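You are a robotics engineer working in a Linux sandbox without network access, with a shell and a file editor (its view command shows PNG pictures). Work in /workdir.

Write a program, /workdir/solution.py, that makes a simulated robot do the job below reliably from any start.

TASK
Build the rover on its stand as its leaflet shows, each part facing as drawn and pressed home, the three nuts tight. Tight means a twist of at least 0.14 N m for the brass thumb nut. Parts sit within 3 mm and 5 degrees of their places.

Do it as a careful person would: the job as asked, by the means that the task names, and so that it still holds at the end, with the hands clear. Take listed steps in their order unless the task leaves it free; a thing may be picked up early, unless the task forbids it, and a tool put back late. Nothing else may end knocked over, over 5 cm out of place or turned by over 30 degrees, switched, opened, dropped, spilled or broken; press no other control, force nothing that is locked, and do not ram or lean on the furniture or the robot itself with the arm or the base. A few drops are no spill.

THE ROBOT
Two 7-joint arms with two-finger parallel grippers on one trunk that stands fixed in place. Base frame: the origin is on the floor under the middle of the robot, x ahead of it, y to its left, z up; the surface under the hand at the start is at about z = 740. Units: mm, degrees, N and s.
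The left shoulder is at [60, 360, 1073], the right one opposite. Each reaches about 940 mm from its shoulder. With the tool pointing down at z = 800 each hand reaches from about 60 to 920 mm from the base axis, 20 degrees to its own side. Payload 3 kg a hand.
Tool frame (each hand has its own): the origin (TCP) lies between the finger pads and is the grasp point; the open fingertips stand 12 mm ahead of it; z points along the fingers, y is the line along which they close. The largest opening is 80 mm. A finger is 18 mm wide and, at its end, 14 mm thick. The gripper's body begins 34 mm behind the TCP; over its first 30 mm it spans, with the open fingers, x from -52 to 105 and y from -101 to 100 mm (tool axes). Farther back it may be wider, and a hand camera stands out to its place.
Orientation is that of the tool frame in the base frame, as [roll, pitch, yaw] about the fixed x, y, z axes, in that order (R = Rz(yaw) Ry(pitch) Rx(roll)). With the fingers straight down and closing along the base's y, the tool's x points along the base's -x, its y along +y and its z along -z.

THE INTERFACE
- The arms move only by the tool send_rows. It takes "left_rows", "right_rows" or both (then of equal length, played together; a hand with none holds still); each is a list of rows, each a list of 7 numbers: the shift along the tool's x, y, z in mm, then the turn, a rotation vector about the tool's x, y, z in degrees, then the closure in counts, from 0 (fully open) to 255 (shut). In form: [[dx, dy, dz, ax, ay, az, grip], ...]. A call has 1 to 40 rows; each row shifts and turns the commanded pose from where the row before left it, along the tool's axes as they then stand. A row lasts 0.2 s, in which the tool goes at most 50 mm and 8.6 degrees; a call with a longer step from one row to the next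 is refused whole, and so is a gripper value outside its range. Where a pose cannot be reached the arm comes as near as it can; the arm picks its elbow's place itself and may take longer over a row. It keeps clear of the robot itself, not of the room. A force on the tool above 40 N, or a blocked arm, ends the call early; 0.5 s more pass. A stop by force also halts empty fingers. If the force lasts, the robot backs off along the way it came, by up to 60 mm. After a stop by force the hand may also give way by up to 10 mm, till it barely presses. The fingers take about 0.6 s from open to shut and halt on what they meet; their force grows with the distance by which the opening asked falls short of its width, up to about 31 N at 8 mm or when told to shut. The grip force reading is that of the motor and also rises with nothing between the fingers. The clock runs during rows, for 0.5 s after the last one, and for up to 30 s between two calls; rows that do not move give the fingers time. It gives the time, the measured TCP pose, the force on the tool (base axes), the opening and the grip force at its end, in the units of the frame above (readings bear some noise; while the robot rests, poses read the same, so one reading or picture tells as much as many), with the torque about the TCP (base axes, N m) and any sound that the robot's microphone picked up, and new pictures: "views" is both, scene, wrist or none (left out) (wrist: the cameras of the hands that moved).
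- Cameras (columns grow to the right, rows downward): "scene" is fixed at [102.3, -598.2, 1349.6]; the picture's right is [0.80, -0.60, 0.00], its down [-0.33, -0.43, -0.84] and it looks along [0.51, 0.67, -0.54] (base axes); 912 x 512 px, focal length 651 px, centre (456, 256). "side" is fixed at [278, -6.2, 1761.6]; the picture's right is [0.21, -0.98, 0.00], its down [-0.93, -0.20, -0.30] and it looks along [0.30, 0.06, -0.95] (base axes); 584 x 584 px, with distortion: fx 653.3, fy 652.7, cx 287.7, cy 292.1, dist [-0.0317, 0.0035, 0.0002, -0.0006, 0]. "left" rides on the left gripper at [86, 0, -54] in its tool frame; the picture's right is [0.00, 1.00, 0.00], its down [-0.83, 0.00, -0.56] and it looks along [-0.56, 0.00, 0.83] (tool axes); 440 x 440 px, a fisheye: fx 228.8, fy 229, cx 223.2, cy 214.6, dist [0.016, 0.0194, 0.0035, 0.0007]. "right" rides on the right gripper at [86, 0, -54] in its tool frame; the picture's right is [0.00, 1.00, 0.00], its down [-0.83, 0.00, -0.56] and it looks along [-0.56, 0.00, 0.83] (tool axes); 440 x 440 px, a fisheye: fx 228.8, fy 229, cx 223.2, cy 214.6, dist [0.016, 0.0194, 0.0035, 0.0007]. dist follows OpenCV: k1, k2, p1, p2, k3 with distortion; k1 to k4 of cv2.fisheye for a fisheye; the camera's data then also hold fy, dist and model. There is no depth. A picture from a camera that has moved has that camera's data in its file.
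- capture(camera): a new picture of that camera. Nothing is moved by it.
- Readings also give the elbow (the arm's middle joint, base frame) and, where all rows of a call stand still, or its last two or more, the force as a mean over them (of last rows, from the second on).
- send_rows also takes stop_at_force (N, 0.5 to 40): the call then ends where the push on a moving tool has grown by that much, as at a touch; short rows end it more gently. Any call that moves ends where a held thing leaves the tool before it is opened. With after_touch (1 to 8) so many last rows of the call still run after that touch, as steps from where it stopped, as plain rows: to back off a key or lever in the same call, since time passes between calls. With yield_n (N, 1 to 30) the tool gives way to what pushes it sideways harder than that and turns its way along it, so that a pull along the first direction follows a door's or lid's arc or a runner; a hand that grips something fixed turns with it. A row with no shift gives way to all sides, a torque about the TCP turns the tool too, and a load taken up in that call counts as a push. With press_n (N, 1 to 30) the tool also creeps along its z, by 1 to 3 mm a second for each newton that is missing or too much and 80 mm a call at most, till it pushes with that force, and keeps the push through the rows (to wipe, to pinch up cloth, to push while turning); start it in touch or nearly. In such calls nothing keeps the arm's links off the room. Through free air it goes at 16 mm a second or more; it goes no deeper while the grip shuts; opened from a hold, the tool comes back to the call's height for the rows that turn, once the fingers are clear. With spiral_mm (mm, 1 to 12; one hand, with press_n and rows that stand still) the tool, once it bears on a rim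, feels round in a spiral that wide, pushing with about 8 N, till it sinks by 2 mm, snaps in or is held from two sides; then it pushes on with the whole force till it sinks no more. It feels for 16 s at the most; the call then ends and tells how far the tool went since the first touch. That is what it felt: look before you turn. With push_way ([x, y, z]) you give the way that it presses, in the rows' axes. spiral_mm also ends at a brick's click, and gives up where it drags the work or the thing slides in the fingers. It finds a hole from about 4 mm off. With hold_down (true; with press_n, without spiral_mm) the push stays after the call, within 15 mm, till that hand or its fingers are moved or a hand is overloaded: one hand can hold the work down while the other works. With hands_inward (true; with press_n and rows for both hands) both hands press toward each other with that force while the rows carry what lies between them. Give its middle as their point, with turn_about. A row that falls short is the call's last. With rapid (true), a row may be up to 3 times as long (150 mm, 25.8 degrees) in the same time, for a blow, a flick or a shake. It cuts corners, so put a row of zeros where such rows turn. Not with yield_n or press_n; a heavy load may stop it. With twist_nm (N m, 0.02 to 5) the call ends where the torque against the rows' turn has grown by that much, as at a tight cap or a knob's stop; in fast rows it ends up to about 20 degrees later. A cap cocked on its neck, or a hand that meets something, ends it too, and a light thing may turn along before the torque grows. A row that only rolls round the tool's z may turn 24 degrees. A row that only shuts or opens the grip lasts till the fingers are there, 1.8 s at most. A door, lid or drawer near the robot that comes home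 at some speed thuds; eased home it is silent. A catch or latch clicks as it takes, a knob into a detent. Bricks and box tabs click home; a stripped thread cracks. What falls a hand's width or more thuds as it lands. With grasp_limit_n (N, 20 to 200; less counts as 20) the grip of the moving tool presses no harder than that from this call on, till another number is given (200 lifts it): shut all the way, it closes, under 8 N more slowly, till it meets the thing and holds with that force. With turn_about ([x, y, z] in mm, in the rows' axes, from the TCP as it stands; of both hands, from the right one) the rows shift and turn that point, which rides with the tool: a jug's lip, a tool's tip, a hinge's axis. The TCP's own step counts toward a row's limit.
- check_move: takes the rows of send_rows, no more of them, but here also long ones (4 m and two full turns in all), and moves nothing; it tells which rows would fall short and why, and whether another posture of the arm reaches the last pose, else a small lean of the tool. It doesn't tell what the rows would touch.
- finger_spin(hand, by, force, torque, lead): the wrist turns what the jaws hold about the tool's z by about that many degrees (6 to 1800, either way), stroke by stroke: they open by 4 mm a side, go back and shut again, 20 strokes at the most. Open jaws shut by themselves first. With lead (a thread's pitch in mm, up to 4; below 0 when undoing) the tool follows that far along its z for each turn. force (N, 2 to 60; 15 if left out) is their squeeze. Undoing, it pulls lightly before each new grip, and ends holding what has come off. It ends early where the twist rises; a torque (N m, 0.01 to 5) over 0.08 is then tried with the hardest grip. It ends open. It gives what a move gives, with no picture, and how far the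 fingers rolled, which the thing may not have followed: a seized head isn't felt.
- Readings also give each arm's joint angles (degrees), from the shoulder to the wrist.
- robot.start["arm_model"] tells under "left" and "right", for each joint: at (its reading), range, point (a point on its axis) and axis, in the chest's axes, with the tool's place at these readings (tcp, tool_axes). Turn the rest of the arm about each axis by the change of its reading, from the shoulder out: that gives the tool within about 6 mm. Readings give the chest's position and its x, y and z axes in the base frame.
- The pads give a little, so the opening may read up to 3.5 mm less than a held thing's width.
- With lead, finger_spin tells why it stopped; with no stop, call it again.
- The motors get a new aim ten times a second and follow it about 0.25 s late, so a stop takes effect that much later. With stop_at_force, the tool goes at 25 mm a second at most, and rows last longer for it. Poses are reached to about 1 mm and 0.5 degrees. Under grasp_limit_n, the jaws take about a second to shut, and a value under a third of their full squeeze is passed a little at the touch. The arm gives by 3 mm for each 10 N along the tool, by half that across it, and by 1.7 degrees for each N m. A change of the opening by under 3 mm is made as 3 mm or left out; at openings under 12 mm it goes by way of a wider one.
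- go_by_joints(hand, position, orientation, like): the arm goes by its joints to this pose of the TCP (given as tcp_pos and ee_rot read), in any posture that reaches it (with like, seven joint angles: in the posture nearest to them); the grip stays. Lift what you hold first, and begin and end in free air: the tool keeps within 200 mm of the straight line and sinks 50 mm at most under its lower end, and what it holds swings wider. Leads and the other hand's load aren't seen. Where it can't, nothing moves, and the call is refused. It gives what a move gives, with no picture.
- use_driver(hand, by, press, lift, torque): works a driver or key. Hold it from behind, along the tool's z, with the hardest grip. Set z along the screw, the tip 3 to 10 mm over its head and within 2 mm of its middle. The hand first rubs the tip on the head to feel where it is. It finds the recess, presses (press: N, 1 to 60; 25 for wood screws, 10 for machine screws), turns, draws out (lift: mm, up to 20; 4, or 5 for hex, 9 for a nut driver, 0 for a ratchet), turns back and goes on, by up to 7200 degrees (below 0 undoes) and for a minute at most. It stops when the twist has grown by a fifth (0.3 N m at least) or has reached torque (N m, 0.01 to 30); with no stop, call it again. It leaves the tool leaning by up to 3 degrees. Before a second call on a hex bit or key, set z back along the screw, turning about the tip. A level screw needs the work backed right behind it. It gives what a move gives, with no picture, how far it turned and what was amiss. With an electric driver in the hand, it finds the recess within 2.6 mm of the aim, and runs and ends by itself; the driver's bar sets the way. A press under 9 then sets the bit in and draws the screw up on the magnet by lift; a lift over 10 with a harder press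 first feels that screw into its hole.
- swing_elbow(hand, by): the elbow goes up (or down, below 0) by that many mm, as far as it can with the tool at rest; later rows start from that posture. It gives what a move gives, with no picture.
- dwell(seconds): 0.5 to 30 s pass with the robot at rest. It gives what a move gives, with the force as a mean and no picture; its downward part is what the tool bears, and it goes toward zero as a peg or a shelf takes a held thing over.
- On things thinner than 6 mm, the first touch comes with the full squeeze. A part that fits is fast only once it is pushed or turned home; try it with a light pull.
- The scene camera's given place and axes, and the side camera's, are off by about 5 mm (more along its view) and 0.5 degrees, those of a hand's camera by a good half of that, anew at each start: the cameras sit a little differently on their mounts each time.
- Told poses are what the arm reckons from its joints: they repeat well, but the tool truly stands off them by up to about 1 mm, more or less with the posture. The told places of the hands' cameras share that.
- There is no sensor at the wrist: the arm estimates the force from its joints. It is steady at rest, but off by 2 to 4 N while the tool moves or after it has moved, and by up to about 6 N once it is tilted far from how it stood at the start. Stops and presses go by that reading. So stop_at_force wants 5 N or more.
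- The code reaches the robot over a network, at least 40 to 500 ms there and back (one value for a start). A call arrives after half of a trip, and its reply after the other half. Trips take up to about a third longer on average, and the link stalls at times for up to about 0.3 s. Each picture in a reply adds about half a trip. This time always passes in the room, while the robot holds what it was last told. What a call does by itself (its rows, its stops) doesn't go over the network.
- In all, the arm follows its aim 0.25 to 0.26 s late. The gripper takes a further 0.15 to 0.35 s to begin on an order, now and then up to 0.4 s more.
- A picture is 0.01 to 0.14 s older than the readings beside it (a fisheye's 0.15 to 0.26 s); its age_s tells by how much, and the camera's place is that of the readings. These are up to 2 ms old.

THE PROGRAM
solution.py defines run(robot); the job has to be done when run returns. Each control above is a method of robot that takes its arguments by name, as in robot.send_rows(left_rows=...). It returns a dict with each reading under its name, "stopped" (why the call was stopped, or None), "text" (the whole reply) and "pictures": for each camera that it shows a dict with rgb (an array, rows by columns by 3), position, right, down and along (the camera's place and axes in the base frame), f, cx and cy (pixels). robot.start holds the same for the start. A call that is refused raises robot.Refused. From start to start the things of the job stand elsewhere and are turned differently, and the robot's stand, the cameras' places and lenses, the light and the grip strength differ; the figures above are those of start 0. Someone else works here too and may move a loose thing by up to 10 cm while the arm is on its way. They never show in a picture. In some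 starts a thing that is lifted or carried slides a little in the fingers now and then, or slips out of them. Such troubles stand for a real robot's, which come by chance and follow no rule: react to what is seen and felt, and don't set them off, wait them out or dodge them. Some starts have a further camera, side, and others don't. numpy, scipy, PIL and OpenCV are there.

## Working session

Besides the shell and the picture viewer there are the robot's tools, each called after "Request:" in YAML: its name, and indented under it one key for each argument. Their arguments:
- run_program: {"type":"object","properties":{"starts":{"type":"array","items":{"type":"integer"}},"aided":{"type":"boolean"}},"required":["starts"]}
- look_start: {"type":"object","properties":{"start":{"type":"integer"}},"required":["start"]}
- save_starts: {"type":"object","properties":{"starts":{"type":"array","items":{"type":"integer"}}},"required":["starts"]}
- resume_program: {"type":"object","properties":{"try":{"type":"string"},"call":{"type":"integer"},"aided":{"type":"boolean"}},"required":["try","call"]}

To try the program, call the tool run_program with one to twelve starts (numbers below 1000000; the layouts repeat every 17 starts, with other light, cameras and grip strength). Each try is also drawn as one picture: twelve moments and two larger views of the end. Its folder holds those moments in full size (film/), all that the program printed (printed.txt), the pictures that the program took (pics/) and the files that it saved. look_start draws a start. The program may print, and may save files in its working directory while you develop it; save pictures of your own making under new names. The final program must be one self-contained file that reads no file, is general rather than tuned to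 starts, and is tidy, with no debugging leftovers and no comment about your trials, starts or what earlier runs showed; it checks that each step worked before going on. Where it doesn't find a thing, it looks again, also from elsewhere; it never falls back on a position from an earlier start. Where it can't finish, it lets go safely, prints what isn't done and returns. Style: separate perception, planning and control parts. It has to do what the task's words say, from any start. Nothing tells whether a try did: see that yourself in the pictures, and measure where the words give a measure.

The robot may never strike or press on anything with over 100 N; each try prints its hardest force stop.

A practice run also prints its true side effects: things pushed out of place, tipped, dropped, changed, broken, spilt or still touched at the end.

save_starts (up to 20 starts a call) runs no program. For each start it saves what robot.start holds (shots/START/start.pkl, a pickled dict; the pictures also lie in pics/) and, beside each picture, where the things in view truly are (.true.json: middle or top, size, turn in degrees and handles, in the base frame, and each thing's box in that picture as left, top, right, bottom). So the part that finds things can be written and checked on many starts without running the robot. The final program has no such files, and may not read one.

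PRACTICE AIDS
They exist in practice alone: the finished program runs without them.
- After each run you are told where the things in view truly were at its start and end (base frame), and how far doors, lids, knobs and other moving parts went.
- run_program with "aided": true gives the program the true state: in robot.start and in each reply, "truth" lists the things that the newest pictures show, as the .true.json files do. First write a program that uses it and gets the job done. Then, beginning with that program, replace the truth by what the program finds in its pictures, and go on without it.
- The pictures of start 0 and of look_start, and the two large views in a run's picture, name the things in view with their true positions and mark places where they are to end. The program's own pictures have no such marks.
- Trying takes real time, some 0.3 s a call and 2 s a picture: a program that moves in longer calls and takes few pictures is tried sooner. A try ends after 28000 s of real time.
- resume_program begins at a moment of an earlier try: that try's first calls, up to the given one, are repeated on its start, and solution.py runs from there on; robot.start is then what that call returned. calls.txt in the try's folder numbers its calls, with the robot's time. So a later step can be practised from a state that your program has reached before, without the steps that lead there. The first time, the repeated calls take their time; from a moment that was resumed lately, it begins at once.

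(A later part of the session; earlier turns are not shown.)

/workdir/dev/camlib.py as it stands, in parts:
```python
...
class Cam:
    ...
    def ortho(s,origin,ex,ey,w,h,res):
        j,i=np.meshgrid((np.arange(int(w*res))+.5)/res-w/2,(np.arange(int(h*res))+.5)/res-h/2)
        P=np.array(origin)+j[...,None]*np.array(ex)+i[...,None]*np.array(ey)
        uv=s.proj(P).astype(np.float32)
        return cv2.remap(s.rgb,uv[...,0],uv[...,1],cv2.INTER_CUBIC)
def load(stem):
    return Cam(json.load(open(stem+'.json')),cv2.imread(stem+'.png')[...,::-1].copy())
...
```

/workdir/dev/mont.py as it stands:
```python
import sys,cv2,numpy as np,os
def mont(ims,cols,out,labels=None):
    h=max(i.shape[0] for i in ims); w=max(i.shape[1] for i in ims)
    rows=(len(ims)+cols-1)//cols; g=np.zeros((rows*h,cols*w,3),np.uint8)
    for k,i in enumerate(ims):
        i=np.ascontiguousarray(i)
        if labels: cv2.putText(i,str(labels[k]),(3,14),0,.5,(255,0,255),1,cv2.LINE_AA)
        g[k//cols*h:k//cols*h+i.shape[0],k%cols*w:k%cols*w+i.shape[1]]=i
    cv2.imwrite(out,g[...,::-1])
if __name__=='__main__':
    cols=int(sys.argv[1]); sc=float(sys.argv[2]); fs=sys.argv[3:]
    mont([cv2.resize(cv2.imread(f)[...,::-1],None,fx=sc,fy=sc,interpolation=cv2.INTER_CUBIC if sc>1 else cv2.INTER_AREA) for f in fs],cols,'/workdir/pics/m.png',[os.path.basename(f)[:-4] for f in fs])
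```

View /workdir/start0/pics/000_scene.png

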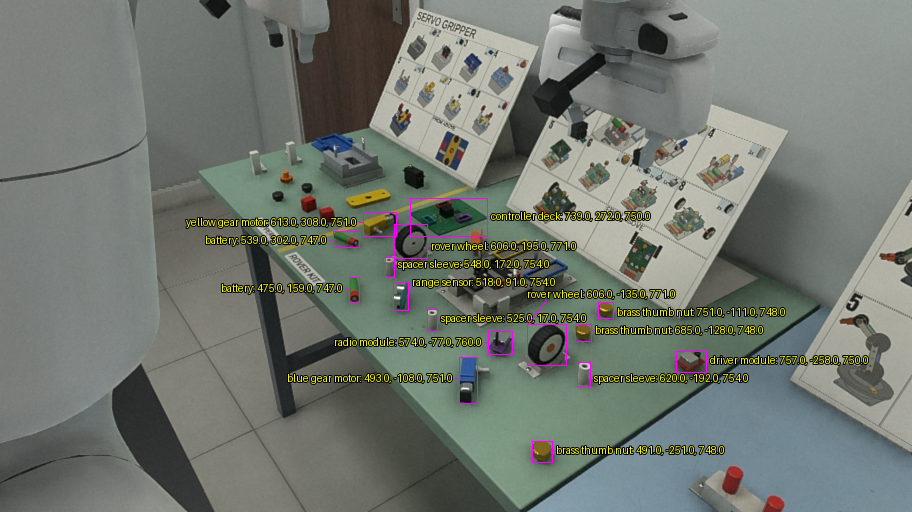

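```bash
cd /workdir && cat dev/fit_parts.py dev/fit3.py; python -c "
import pickle,numpy as np
D,P,c=pickle.load(open('dev/chassis3.pkl','rb'));print(D);print(P,c)
st=pickle.load(open('shots/0/start.pkl','rb'));print(st.keys()); print(st['arm_model']); print({k:v for k,v in st['pictures']['left'].items() if k!='rgb'})"; cat shots/0/pics/000_scene.true.json | head -c 2500; python dev/mont.py 4 0.9 runs/004_start0/pics/{003,006,013,018,023,028,035,040}_*.png
```

```text
from shapes0 import *
import pickle,time,sys
import fit_chassis as fc
C=camlib.loadrun('004_')
D,P,cal=pickle.load(open('chassis.pkl','rb'))
if not hasattr(sys,'x') and len(sys.argv)==1:
    V=[(View(C[k]),'c') for k in '003 006 008 013 016 018 020 023 025 028 084 086 089 099'.split()]
    D,P,cal,out=multi_fit(V,fc.build,D,P,cal,[k for k in D if k!='px0'],its=(.5,0,0,0,0,0,0,0),posesig=(5,5,5,.1,.1,2),viewsig=(.6,.2))
    pickle.dump((D,P,cal),open('chassis.pkl','wb'))
G=globals()
def battery(d):
    G.update(d); return [rod('green',r,0,(ym,y1),7),rod('red',r,0,(y0,ym),7),rod('steel',2.3,0,(y0-1.2,y0),7),rod('steel',5,0,(y1,y1+.2),7)]
def motor(d,m='blue',s=-1):
    G.update(d); return [box(m,(x1,32),about(0,w),(0,h)),box(m,(x2,x1),about(0,w2),about(11,h2)),box('steel',(x3,x2),about(0,w3),about(11,h3)),box('black',(x4,x3),about(0,w4),about(11,h4)),rod('tab',r1,sx,(s*9,s*l1),sz),rod('tab',r2,sx,(s*l1,s*l2),sz)]
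def bumper(d):
    G.update(d); return [box('orange',about(0,bw),about(0,bl),(z0,z1)),box('orange',(x0,x1),about(0,ll),(z2,z3)),box('black',about(px,10),about(0,22),(0,z0))]+[rod('steel',r,(x1,-bw/2),s*y,(z0+z1)/2) for s in(-1,1)]
def sleeve(d):
    G.update(d); return [rod('white',r,0,0,(0,h)),rod('hole',ri,0,0,(h,h+.1))]
def nut(d):
    G.update(d); return [rod('brass',r,0,0,(z0,h)),rod('brass',ri,0,0,(0,z0))]
def module(d,m):
    G.update(d); return [box(m,about(0,l),about(0,w),(z0,z1)),box('steel',about(cx,cl),about(0,cw),(z1,z2)),rod('black',r,ax,0,(z1,z3)),box('black',about(px,22),about(0,10),(0,z0))]
def sensor(d):
    G.update(d); return [box('teal',(x0,7),about(0,l),(z0,z1)),box('black',about(px,pw),about(0,pl),(0,ph))]+[rod('steel',r,(x1,x0),s*y,ze) for s in(-1,1)]+[rod('hole',r-1.3,(x1-.1,x1),s*y,ze) for s in(-1,1)]
def deck(d):
    G.update(d); S=slab('board',(-56,x1),(-y1,y1),(0,t),5)+frame('red',mx,my,ml,mw,fw,(t,fh))+frame('purple',mx,-my,ml,mw,fw,(t,fh))+frame('teal',tx,0,mw,ml,fw,(t,fh))
    return S+[box('black',about(hx,hl),about(0,hw),(t,hh)),box('black',about(cx,cw),about(0,cw),(t,t+1.5))]+[rod('plate',r,x,y,(t,t+.05)) for x,y in((ax,ay),(ax,-ay),(bx,0))]
def wheel(d):
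    G.update(d); return [rod('black',r,0,about(0,w),0),rod('white',r1,0,about(0,w+.4),0),rod('orange',r2,0,(-w/2-hh,0),0),rod('hole',r3,0,(0,w/2+.3),0)]
J=dict(
battery=(battery,dict(r=7,y0=-24,ym=-12,y1=25),{'a':(475,159,-27,'102 104 094 099 092'),'b':(539,302,16,'109')},['y1']),
motor=(motor,dict(x1=-8,w=19,h=22,x2=-16,w2=19,h2=20,x3=-29,w3=16,h3=19,x4=-32,w4=19,h4=22,r1=3.8,sx=21,l1=17,sz=11,r2=2.7,l2=28),{'a':(493,-108,48,'033 035 038 040')},[]),
bumper=(bumper,dict(bw=14,bl=56,z0=7,z1=17,x0=-15,x1=-12,ll=76,z2=5,z3=19,px=0,r=2,y=18),{'a':(696,158,-120,'131 138 133 135 023 003')},[]),
sleeve=(sleeve,dict(r=7,h=28,ri=3.3),{'a':(525,17,0,'075 078 008 011 016 025'),'b':(620,-192,0,'061 056 050')},[]),
nut=(nut,dict(r=11,z0=4,h=16,ri=6),{'a':(491,-251,0,'071 073 035'),'b':(685,-128,0,'058 003 050')},[]),
radio=(lambda d:module(d,'purple'),dict(l=34,w=22,z0=7,z1=9,cx=-4,cl=18,cw=18,z2=18,r=2,ax=11,z3=40,px=0),{'a':(574,-77,205,'043 045 048 035 016 033')},[]),
driver=(lambda d:module(d,'red'),dict(l=34,w=22,z0=7,z1=9,cx=-4,cl=18,cw=19,z2=19,r=4.3,ax=11,z3=21,px=0),{'a':(757,-258,-6,'063 066 068 058')},[]),
sensor=(sensor,dict(x0=5,l=44,z0=8,z1=29,px=0,pw=10,pl=22,ph=8,r=8,x1=-7,y=13,ze=19),{'a':(518,91,-46,'092 094 097 099 075 078')},[]),
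deck=(deck,dict(x1=56,y1=50,t=2.5,mx=15,my=33,ml=23,mw=11,fw=2.5,fh=8,tx=-42,hx=0,hl=20,hw=20,hh=21,cx=22,cw=11,r=3.3,ax=-40,ay=41.3,bx=43),{'a':(739,272,-1,'126 128 123 111 133 138')},[]),
wheel=(wheel,dict(r=28,w=18,r1=21.5,r2=7,hh=1,r3=3),{'a':(606,-135,0,'050 053 056 040 035')},[]))
if __name__=='__main__':
    ims=[]; R={}
    for n in (sys.argv[1:] or J):
        b,d,inst,fixed=J[n]; print('==',n)
        V=[(View(C[k]),key) for key,v in inst.items() for k in v[3].split()]
        Ps={key:shift(v[0],v[1],771 if n=='wheel' else 740)@turn(z=v[2]) for key,v in inst.items()}
        kw=dict(fitcal=False,viewsig=(.5,.15))
        d,Ps,_,out=multi_fit(V,b,d,Ps,cal,[],its=(3,3,2,2,1,1),posesig=(5,5,.01,.01,.01,10),verbose=False,**kw)
        d,Ps,_,out=multi_fit(V,b,d,Ps,cal,[k for k in d if k not in fixed],its=(1,1,.5,.5,0,0,0,0,0,0),posesig=(5,5,1,.01,.01,10),**kw)
        R[n]=d; ims+=pairs(out[:2],200)
    mont(ims,8,'../pics/m.png')
from shapes0 import *
import pickle,sys,fit_chassis as fc
sys.x=1
import fit_parts as fp
C=camlib.loadrun('006_'); C4=camlib.loadrun('004_')
D,P,cal=pickle.load(open('chassis2.pkl','rb'))
D.update(px0=-80,px1=80,py=51,fx=44,fy=38,sx=-69,c1=-40,c2=-8,ax=-24,ay=41,bx=58,tfx=-82.6,trx=82.6,tsy=53.8,ts1=-55,ts2=15,bx0=-99,bx1=99)
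P['c']=P['c']@shift(1.8)
V=[(View(C[k]),'c') for k in '002 003 005 006 008 009 011 037 039 040 042 043 045'.split()]
D,P,cal,out=multi_fit(V,fc.build,D,P,cal,[k for k in D if k not in 'fx fy c1 c2 ax ay bx'.split()],its=(.5,0,0,0,0,0,0,0),posesig=(5,5,5,.2,.2,2),viewsig=(.12,.05),datasig=.5)
pickle.dump((D,P,cal),open('chassis3.pkl','wb'))
J=fp.J
new=dict(battery={'a':(475,159,-27,'4:102 4:104 4:094 047 048 051')},motor={'a':(493,-108,48,'013 014 016 028 031 4:035')},bumper={'a':(705,167,146,'054 056 057 059 4:135 4:133')},
sleeve={'a':(525,17,0,'020 4:075 4:078 018 049')},nut={'a':(491,-251,0,'025 4:071 4:073')},radio={'a':(574,-77,205,'018 030 031 4:045 4:048')},driver={'a':(757,-258,-6,'021 023 033 4:066')},
sensor={'a':(518,91,-46,'047 048 049 4:092 4:099')},deck={'a':(739,272,-1,'060 061 063 064 065 4:126')},wheel={'a':(606,-135,0,'034 027 4:050 4:056 4:040')})
J['motor'][1].update(x1=-8,x2=-15.5,x3=-29.5,h2=20.5,w3=16,h3=18)
J['deck'][1].update(ax=-42,ay=41,bx=40,hx=0,tx=-40.5,mx=16,cx=24,fh=8.5,ml=22.5,mw=10.5,fw=3)
J['bumper'][1].update(bw=16,y=20,x0=-15,x1=-12.5,z0=7.5,z1=16,z2=7,z3=17)
ims=[]
for n in (sys.argv[1:] or J):
    b,d,_,fixed=J[n]; inst=new[n]; print('==',n)
    V=[(View(C4[k[2:]] if ':' in k else C[k]),key) for key,v in inst.items() for k in v[3].split()]
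    Ps={key:shift(v[0],v[1],771 if n=='wheel' else 740)@turn(z=v[2]) for key,v in inst.items()}
    kw=dict(fitcal=False,viewsig=(.3,.08),datasig=.12)
    d,Ps,_,out=multi_fit(V,b,d,Ps,cal,[],its=(4,4,3,3,2,2,1,1) if n=='bumper' else (2,1,1),posesig=(5,5,.01,.01,.01,10),verbose=False,**kw)
    d,Ps,_,out=multi_fit(V,b,d,Ps,cal,[k for k in d if k not in fixed],its=(.5,.5,0,0,0,0,0,0,0,0,0,0),posesig=(5,5,.5,.01,.01,10),dimsig=1,**kw)
    ims+=pairs(out[:2],200)
mont(ims,8,'../pics/m.png')
{'px0': -80.79, 'px1': 79.26, 'py': 51.22, 'fx': 44, 'fy': 38, 'flx': 64.26, 'fly': 19.38, 'fw': 3.44, 'fh': 5.19, 'sx': -69.05, 'slx': 10.69, 'sly': 22.82, 'sw': 2.58, 'sh': 6.21, 'c1': -40, 'c2': -8, 'cw': 20.69, 'cl': 52.66, 'ch': 2.07, 'ey': 27.29, 'et': 3.23, 'ew': 13.67, 'eh': 12.7, 'ky': 17.52, 'kl': 6.66, 'kx': 8.97, 'kt': 2.86, 'kh': 9.16, 'my': 11.91, 'ax': -24, 'ay': 41, 'bx': 58, 'sr': 2.64, 'st': 37.43, 'tz': 2.63, 'tfx': -82.79, 'tfy': 31.91, 'tfl': 24.03, 'tt': 4.59, 'tsy': 53.82, 'ts1': -55.21, 'ts2': 14.64, 'tsl': 20.12, 'trx': 82.18, 'trl': 40.07, 'bx0': -99.49, 'bx1': 100.75, 'by': 55.67, 'bz': -24.84}
{'c': array([[ 9.99996655e-01, -2.25086723e-03, -1.27399962e-03,
         6.80668479e+02],
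       [ 2.25157883e-03,  9.99997310e-01,  5.57400792e-04,
         3.01060178e+01],
       [ 1.27274156e-03, -5.60267438e-04,  9.99999033e-01,
         7.69925305e+02],
       [ 0.00000000e+00,  0.00000000e+00,  0.00000000e+00,
         1.00000000e+00]])} {'left': array([-1.5226238 , -1.41394425,  0.82861334, -0.14628816, -0.1493882 ,
       -0.02598605]), 'right': array([ 4.47242766, -2.61153296,  0.8173307 ,  0.01604241,  0.25320148,
       -0.10684032])}
dict_keys(['stopped', 'text', 't', 'left_tcp_pos', 'left_ee_rot', 'left_ft_force', 'left_torque', 'left_gripper_width', 'left_gripper_force', 'left_joint angles', 'left_elbow', 'right_tcp_pos', 'right_ee_rot', 'right_ft_force', 'right_torque', 'right_gripper_width', 'right_gripper_force', 'right_joint angles', 'right_elbow', 'chest position', 'chest axes', 'pictures', 'arm_model'])
{'left': {'at': [3.93, -23.28, 5.52, 139.02, 2.42, 64.2, 7.96], 'range': [[-164.0, 164.0], [-99.0, 99.0], [-164.0, 164.0], [6.0, 174.0], [-164.0, 164.0], [-33.0, 179.0], [-209.0, 119.0]], 'point': [[60.0, 360.0, 0.0], [60.0, 360.0, 0.0], [-64.6, 368.6, 290.3], [10.1, 355.5, 322.7], [387.5, 299.2, 229.7], [387.5, 299.2, 229.7], [474.7, 287.0, 122.7]], 'axis': [[0.0, 0.0, -1.0], [0.0686, 0.9976, 0.0], [0.3943, -0.0271, -0.9186], [0.1565, 0.9869, 0.0381], [-0.8916, 0.1246, 0.4354], [0.1384, 0.9904, 0.0], [0.0002, 0.0, 1.0]], 'slides': [False, False, False, False, False, False, False], 'tcp': [474.6, 287.0, 22.7], 'tool_axes': [[-1.0, -0.0001, 0.0002], [-0.0001, 1.0, 0.0], [-0.0002, 0.0, -1.0]]}, 'right': {'at': [14.76, 10.74, 4.05, 105.48, -0.85, 63.81, 19.09], 'range': [[-164.0, 164.0], [-99.0, 99.0], [-164.0, 164.0], [6.0, 174.0], [-164.0, 164.0], [-33.0, 179.0], [-209.0, 119.0]], 'point': [[60.0, -360.0, 0.0], [60.0, -360.0, 0.0], [117.0,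 -345.0, 310.5], [193.7, -318.8, 295.1], [554.0, -195.2, 199.6], [554.0, -195.2, 199.6], [637.2, -166.4, 92.6]], 'axis': [[0.0, 0.0, 1.0], [-0.2548, 0.967, 0.0], [0.1803, 0.0475, 0.9825], [-0.3213, 0.9469, 0.0132], [0.8478, 0.2938, -0.4414], [-0.3275, 0.9449, -0.0001], [0.0, -0.0002, -1.0]], 'slides': [False, False, False, False, False, False, False], 'tcp': [637.2, -166.4, -7.4], 'tool_axes': [[-1.0, -0.0005, 0.0], [-0.0005, 1.0, -0.0002], [0.0, -0.0002, -1.0]]}}
{'position': array([ 388.6,  287.3, 1150.1]), 'right': array([-1.e-03,  1.e+00,  1.e-04]), 'down': array([8.271e-01, 8.000e-04, 5.621e-01]), 'along': array([ 5.621e-01,  7.000e-04, -8.271e-01]), 'f': 228.8, 'cx': 223.2, 'cy': 214.6, 'fy': 229.0, 'dist': array([0.016 , 0.0194, 0.0035, 0.0007]), 'model': 'fisheye', 'age_s': 0.2}
{"time_s": 0.0, "things": [{"name": "controller deck", "centre": [739.0, 272.0, 750.0], "size": [100.0, 112.0, 21.0], "yaw": -91.0, "tilt": 0, "foot_top_z": [740.0, 761.0], "box": [410, 198, 487, 236]}, {"name": "spacer sleeve", "centre": [620.0, -192.0, 754.0], "size": [14.0, 14.0, 28.0], "yaw": -126.0, "tilt": 0, "foot_top_z": [740.0, 768.0], "box": [577, 362, 590, 386]}, {"name": "spacer sleeve", "centre": [525.0, 17.0, 754.0], "size": [14.0, 14.0, 28.0], "yaw": -173.0, "tilt": 0, "foot_top_z": [740.0, 768.0], "box": [427, 309, 437, 331]}, {"name": "spacer sleeve", "centre": [548.0, 172.0, 754.0], "size": [14.0, 14.0, 28.0], "yaw": 18.0, "tilt": 0, "foot_top_z": [740.0, 768.0], "box": [385, 257, 394, 277]}, {"name": "yellow gear motor", "centre": [613.0, 308.0, 751.0], "size": [19.0, 64.0, 22.0], "yaw": 98.0, "tilt": 0, "foot_top_z": [740.0, 762.0], "box": [363, 212, 396, 236]}, {"name": "rover wheel", "centre": [606.0, 195.0, 771.0], "size": [56.0, 56.0, 18.0], "yaw": 0.0, "tilt": 90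, "foot_top_z": [742.0, 800.0], "box": [394, 224, 427, 258]}, {"name": "battery", "centre": [539.0, 302.0, 747.0], "size": [50.0, 14.0, 14.0], "yaw": -74.0, "tilt": 15, "foot_top_z": [738.0, 756.0], "box": [333, 231, 359, 247]}, {"name": "blue gear motor", "centre": [493.0, -108.0, 751.0], "size": [19.0, 64.0, 22.0], "yaw": -42.0, "tilt": 0, "foot_top_z": [740.0, 762.0], "box": [459, 357, 477, 403]}, {"name": "rover wheel", "centre": [606.0, -135.0, 771.0], "size": [56.0, 56.0, 18.0], "yaw": -180.0, "tilt": 90, "foot_top_z": [742.0, 800.0], "box": [527, 324, 566, 365]}, {"name": "battery", "centre": [475.0, 159.0, 747.0], "size": [50.0, 14.0, 14.0], "yaw": -117.0, "tilt": 15, "foot_top_z": [738.0, 756.0], "box": [349, 277, 359, 302]}, {"name": "brass thumb nut", "centre": [751.0, -111.0, 748.0], "size": [22.0, 22.0, 16.0], "yaw": -59.0, "tilt": 0, "foot_top_z": [740.0, 756.0], "box": [598, 302, 613, 318]}, {"name": "brass thumb nut", "centre": [491.0, -251.0, 748.0], "size": [22.0, 22.0, 16.0], "yaw": 114.0, "tilt": 0, "foot_top_z": [740.0, 756.0], "box": [532, 441, 552, 462]}, {"name": "brass thumb nut", "centre": [685.0, -128.0, 748.0], "size": [22.0, 22.0, 16.0], "yaw": -168.0, "tilt": 0, "foot_top_z": [740.0, 756.0], "box": [575, 324, 591, 341]}, {"name": "driver module", "centre": [757.0, -258.0, 750.0], "size": [22.0, 34.0, 21.0], "yaw": -96.0, "tilt": 0, "foot_top_z": [740.0, 761.0], "box": [676, 351, 706, 372]}, {"name": "radio module", "centre": [574.0, -77.0, 760.
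```

View /workdir/pics/m.png

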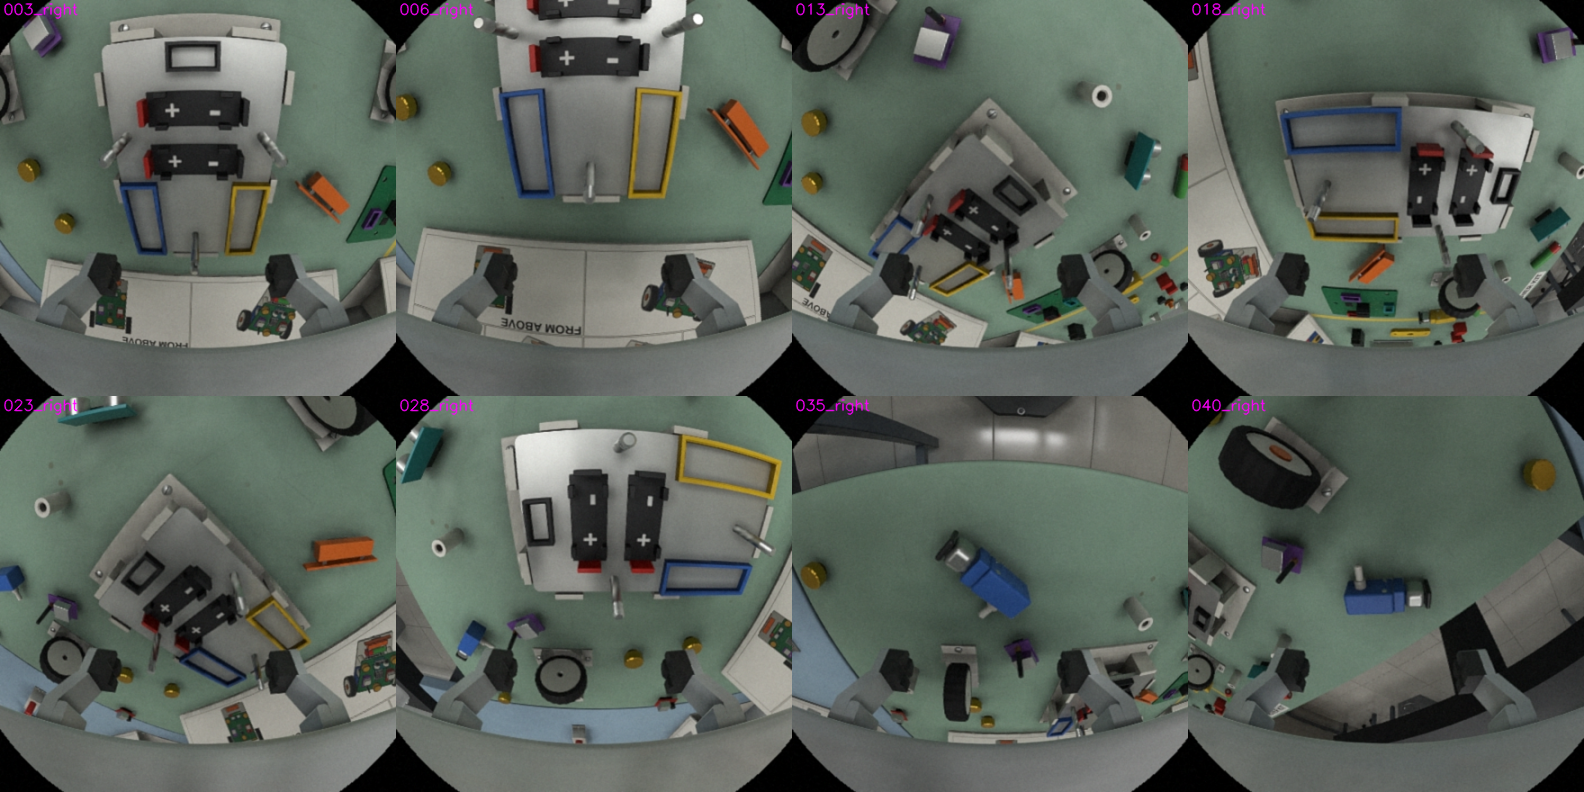

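```bash
cd /workdir && cat > dev/lay.py <<'E'
import json,glob,numpy as np,pickle
L={}
for s in range(17):
    th={}
    for f in glob.glob(f'shots/{s}/pics/*.true.json'):
        for t in json.load(open(f))['things']:
            th[(t['name'],tuple(t['centre']))]=t
    T=list(th.values()); L[s]=T
    w=[t['centre'] for t in T if t['name']=='rover wheel']
    cx=w[0][0]+75; cy=np.mean([a[1] for a in w]) if len(w)==2 else None
    P=np.array([t['centre'][:2] for t in T]); D=np.linalg.norm(P[:,None]-P,axis=2)+np.eye(len(P))*999
    print(s,len(T),cx,cy,'mind',D.min().round(),'far:',[(t['name'][:6],int(t['centre'][0]-cx),int(t['centre'][1]-(cy or 0)),int(t['yaw'])) for t in T if t['centre'][0]-cx>75])
print(set(t['name'] for T in L.values() for t in T))
pickle.dump(L,open('dev/layouts.pkl','wb'))
E
python dev/lay.py; python dev/mont.py 6 0.6 shots/{0,1,2,3,4,5,6,7,8,9,10,11,12,13,14,15,16}/pics/000_left.png
```

```text
0 16 681.0 30.0 mind 59.0 far: [('driver', 76, -288, -96)]
1 16 681.0 -20.0 mind 53.0 far: [('contro', 80, 243, -100), ('range ', 159, -256, 108)]
2 16 781.0 -20.0 mind 53.0 far: [('driver', 89, -102, 104)]
3 16 731.0 -70.0 mind 61.0 far: []
4 16 681.0 -120.0 mind 44.0 far: [('spacer', 77, 124, -19), ('blue g', 83, -154, -132), ('driver', 90, -257, -169)]
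5 16 731.0 -70.0 mind 61.0 far: [('blue g', 91, -268, -80), ('range ', 117, 93, 108)]
6 16 681.0 -70.0 mind 57.0 far: [('spacer', 119, 88, -117), ('brass ', 222, -291, -57)]
7 16 731.0 -70.0 mind 50.0 far: [('spacer', 87, -180, 103), ('brass ', 124, -146, -12), ('driver', 129, -87, 156), ('radio ', 175, -258, -83)]
8 16 681.0 30.0 mind 46.0 far: [('spacer', 107, -97, 44), ('yellow', 79, 102, -47), ('brass ', 112, -279, -159), ('range ', 191, -280, 41)]
9 16 781.0 30.0 mind 45.0 far: [('driver', 98, 163, -162)]
10 16 731.0 -20.0 mind 50.0 far: [('range ', 93, -227, -16)]
11 16 681.0 -70.0 mind 56.0 far: []
12 16 781.0 -70.0 mind 54.0 far: [('brass ', 109, -206, 136)]
13 16 681.0 30.0 mind 49.0 far: [('spacer', 108, -21, 161), ('driver', 120, -107, 100), ('radio ', 147, -284, -40), ('range ', 83, -208, -17)]
14 16 681.0 -70.0 mind 42.0 far: [('brass ', 115, -169, -69)]
15 16 681.0 -70.0 mind 56.0 far: [('brass ', 107, -130, 97)]
16 16 681.0 30.0 mind 57.0 far: [('range ', 176, -216, -70)]
{'controller deck', 'yellow gear motor', 'brass thumb nut', 'range sensor', 'rover wheel', 'driver module', 'battery', 'blue gear motor', 'radio module', 'spacer sleeve'}
```

View /workdir/pics/m.png

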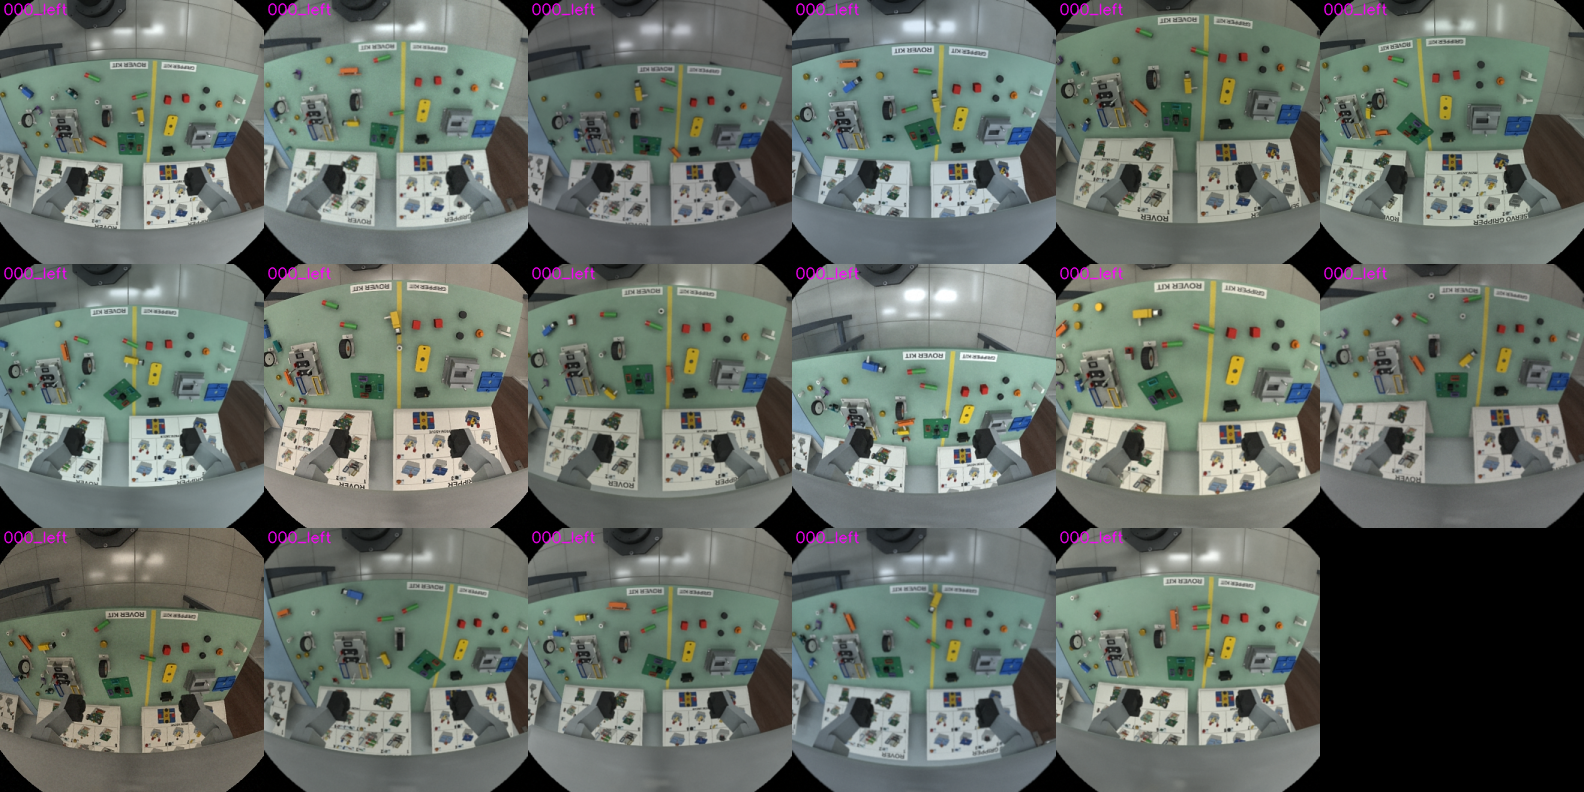

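```bash
cd /workdir && cat > dev/o2.py <<'E'
import sys; sys.path.insert(0,'dev')
import camlib,pickle,numpy as np,cv2
from mont import mont
L=pickle.load(open('dev/layouts.pkl','rb')); ims=[]; lab=[]
for s in (0,2,4,7,9,12):
    w=[t['centre'] for t in L[s] if t['name']=='rover wheel']; cx=w[0][0]+75; cy=np.mean([a[1] for a in w])
    halves=[]
    for h in('left','right'):
        c=camlib.load(f'shots/{s}/pics/000_{h}')
        halves.append(c.ortho([cx,cy,740],[0,-1,0],[-1,0,0],1000,640,.8))
    im=halves[0].copy(); im[:,400:]=halves[1][:,400:]
    for x in range(-300,301,100): cv2.line(im,(0,int(256-x*.8)),(12,int(256-x*.8)),(255,0,0)); cv2.putText(im,str(x),(14,int(260-x*.8)),0,.35,(255,0,0))
    for y in range(-400,401,100): cv2.line(im,(int(400-y*.8),500),(int(400-y*.8),512),(255,0,0)); cv2.putText(im,str(y),(int(388-y*.8),496),0,.35,(255,0,0))
    cv2.line(im,(0,int(256-165*.8)),(800,int(256-165*.8)),(255,0,255))
    ims.append(im); lab.append(s)
mont(ims,2,'pics/m.png',lab)
E
python dev/o2.py
```

```text
(no output)
```

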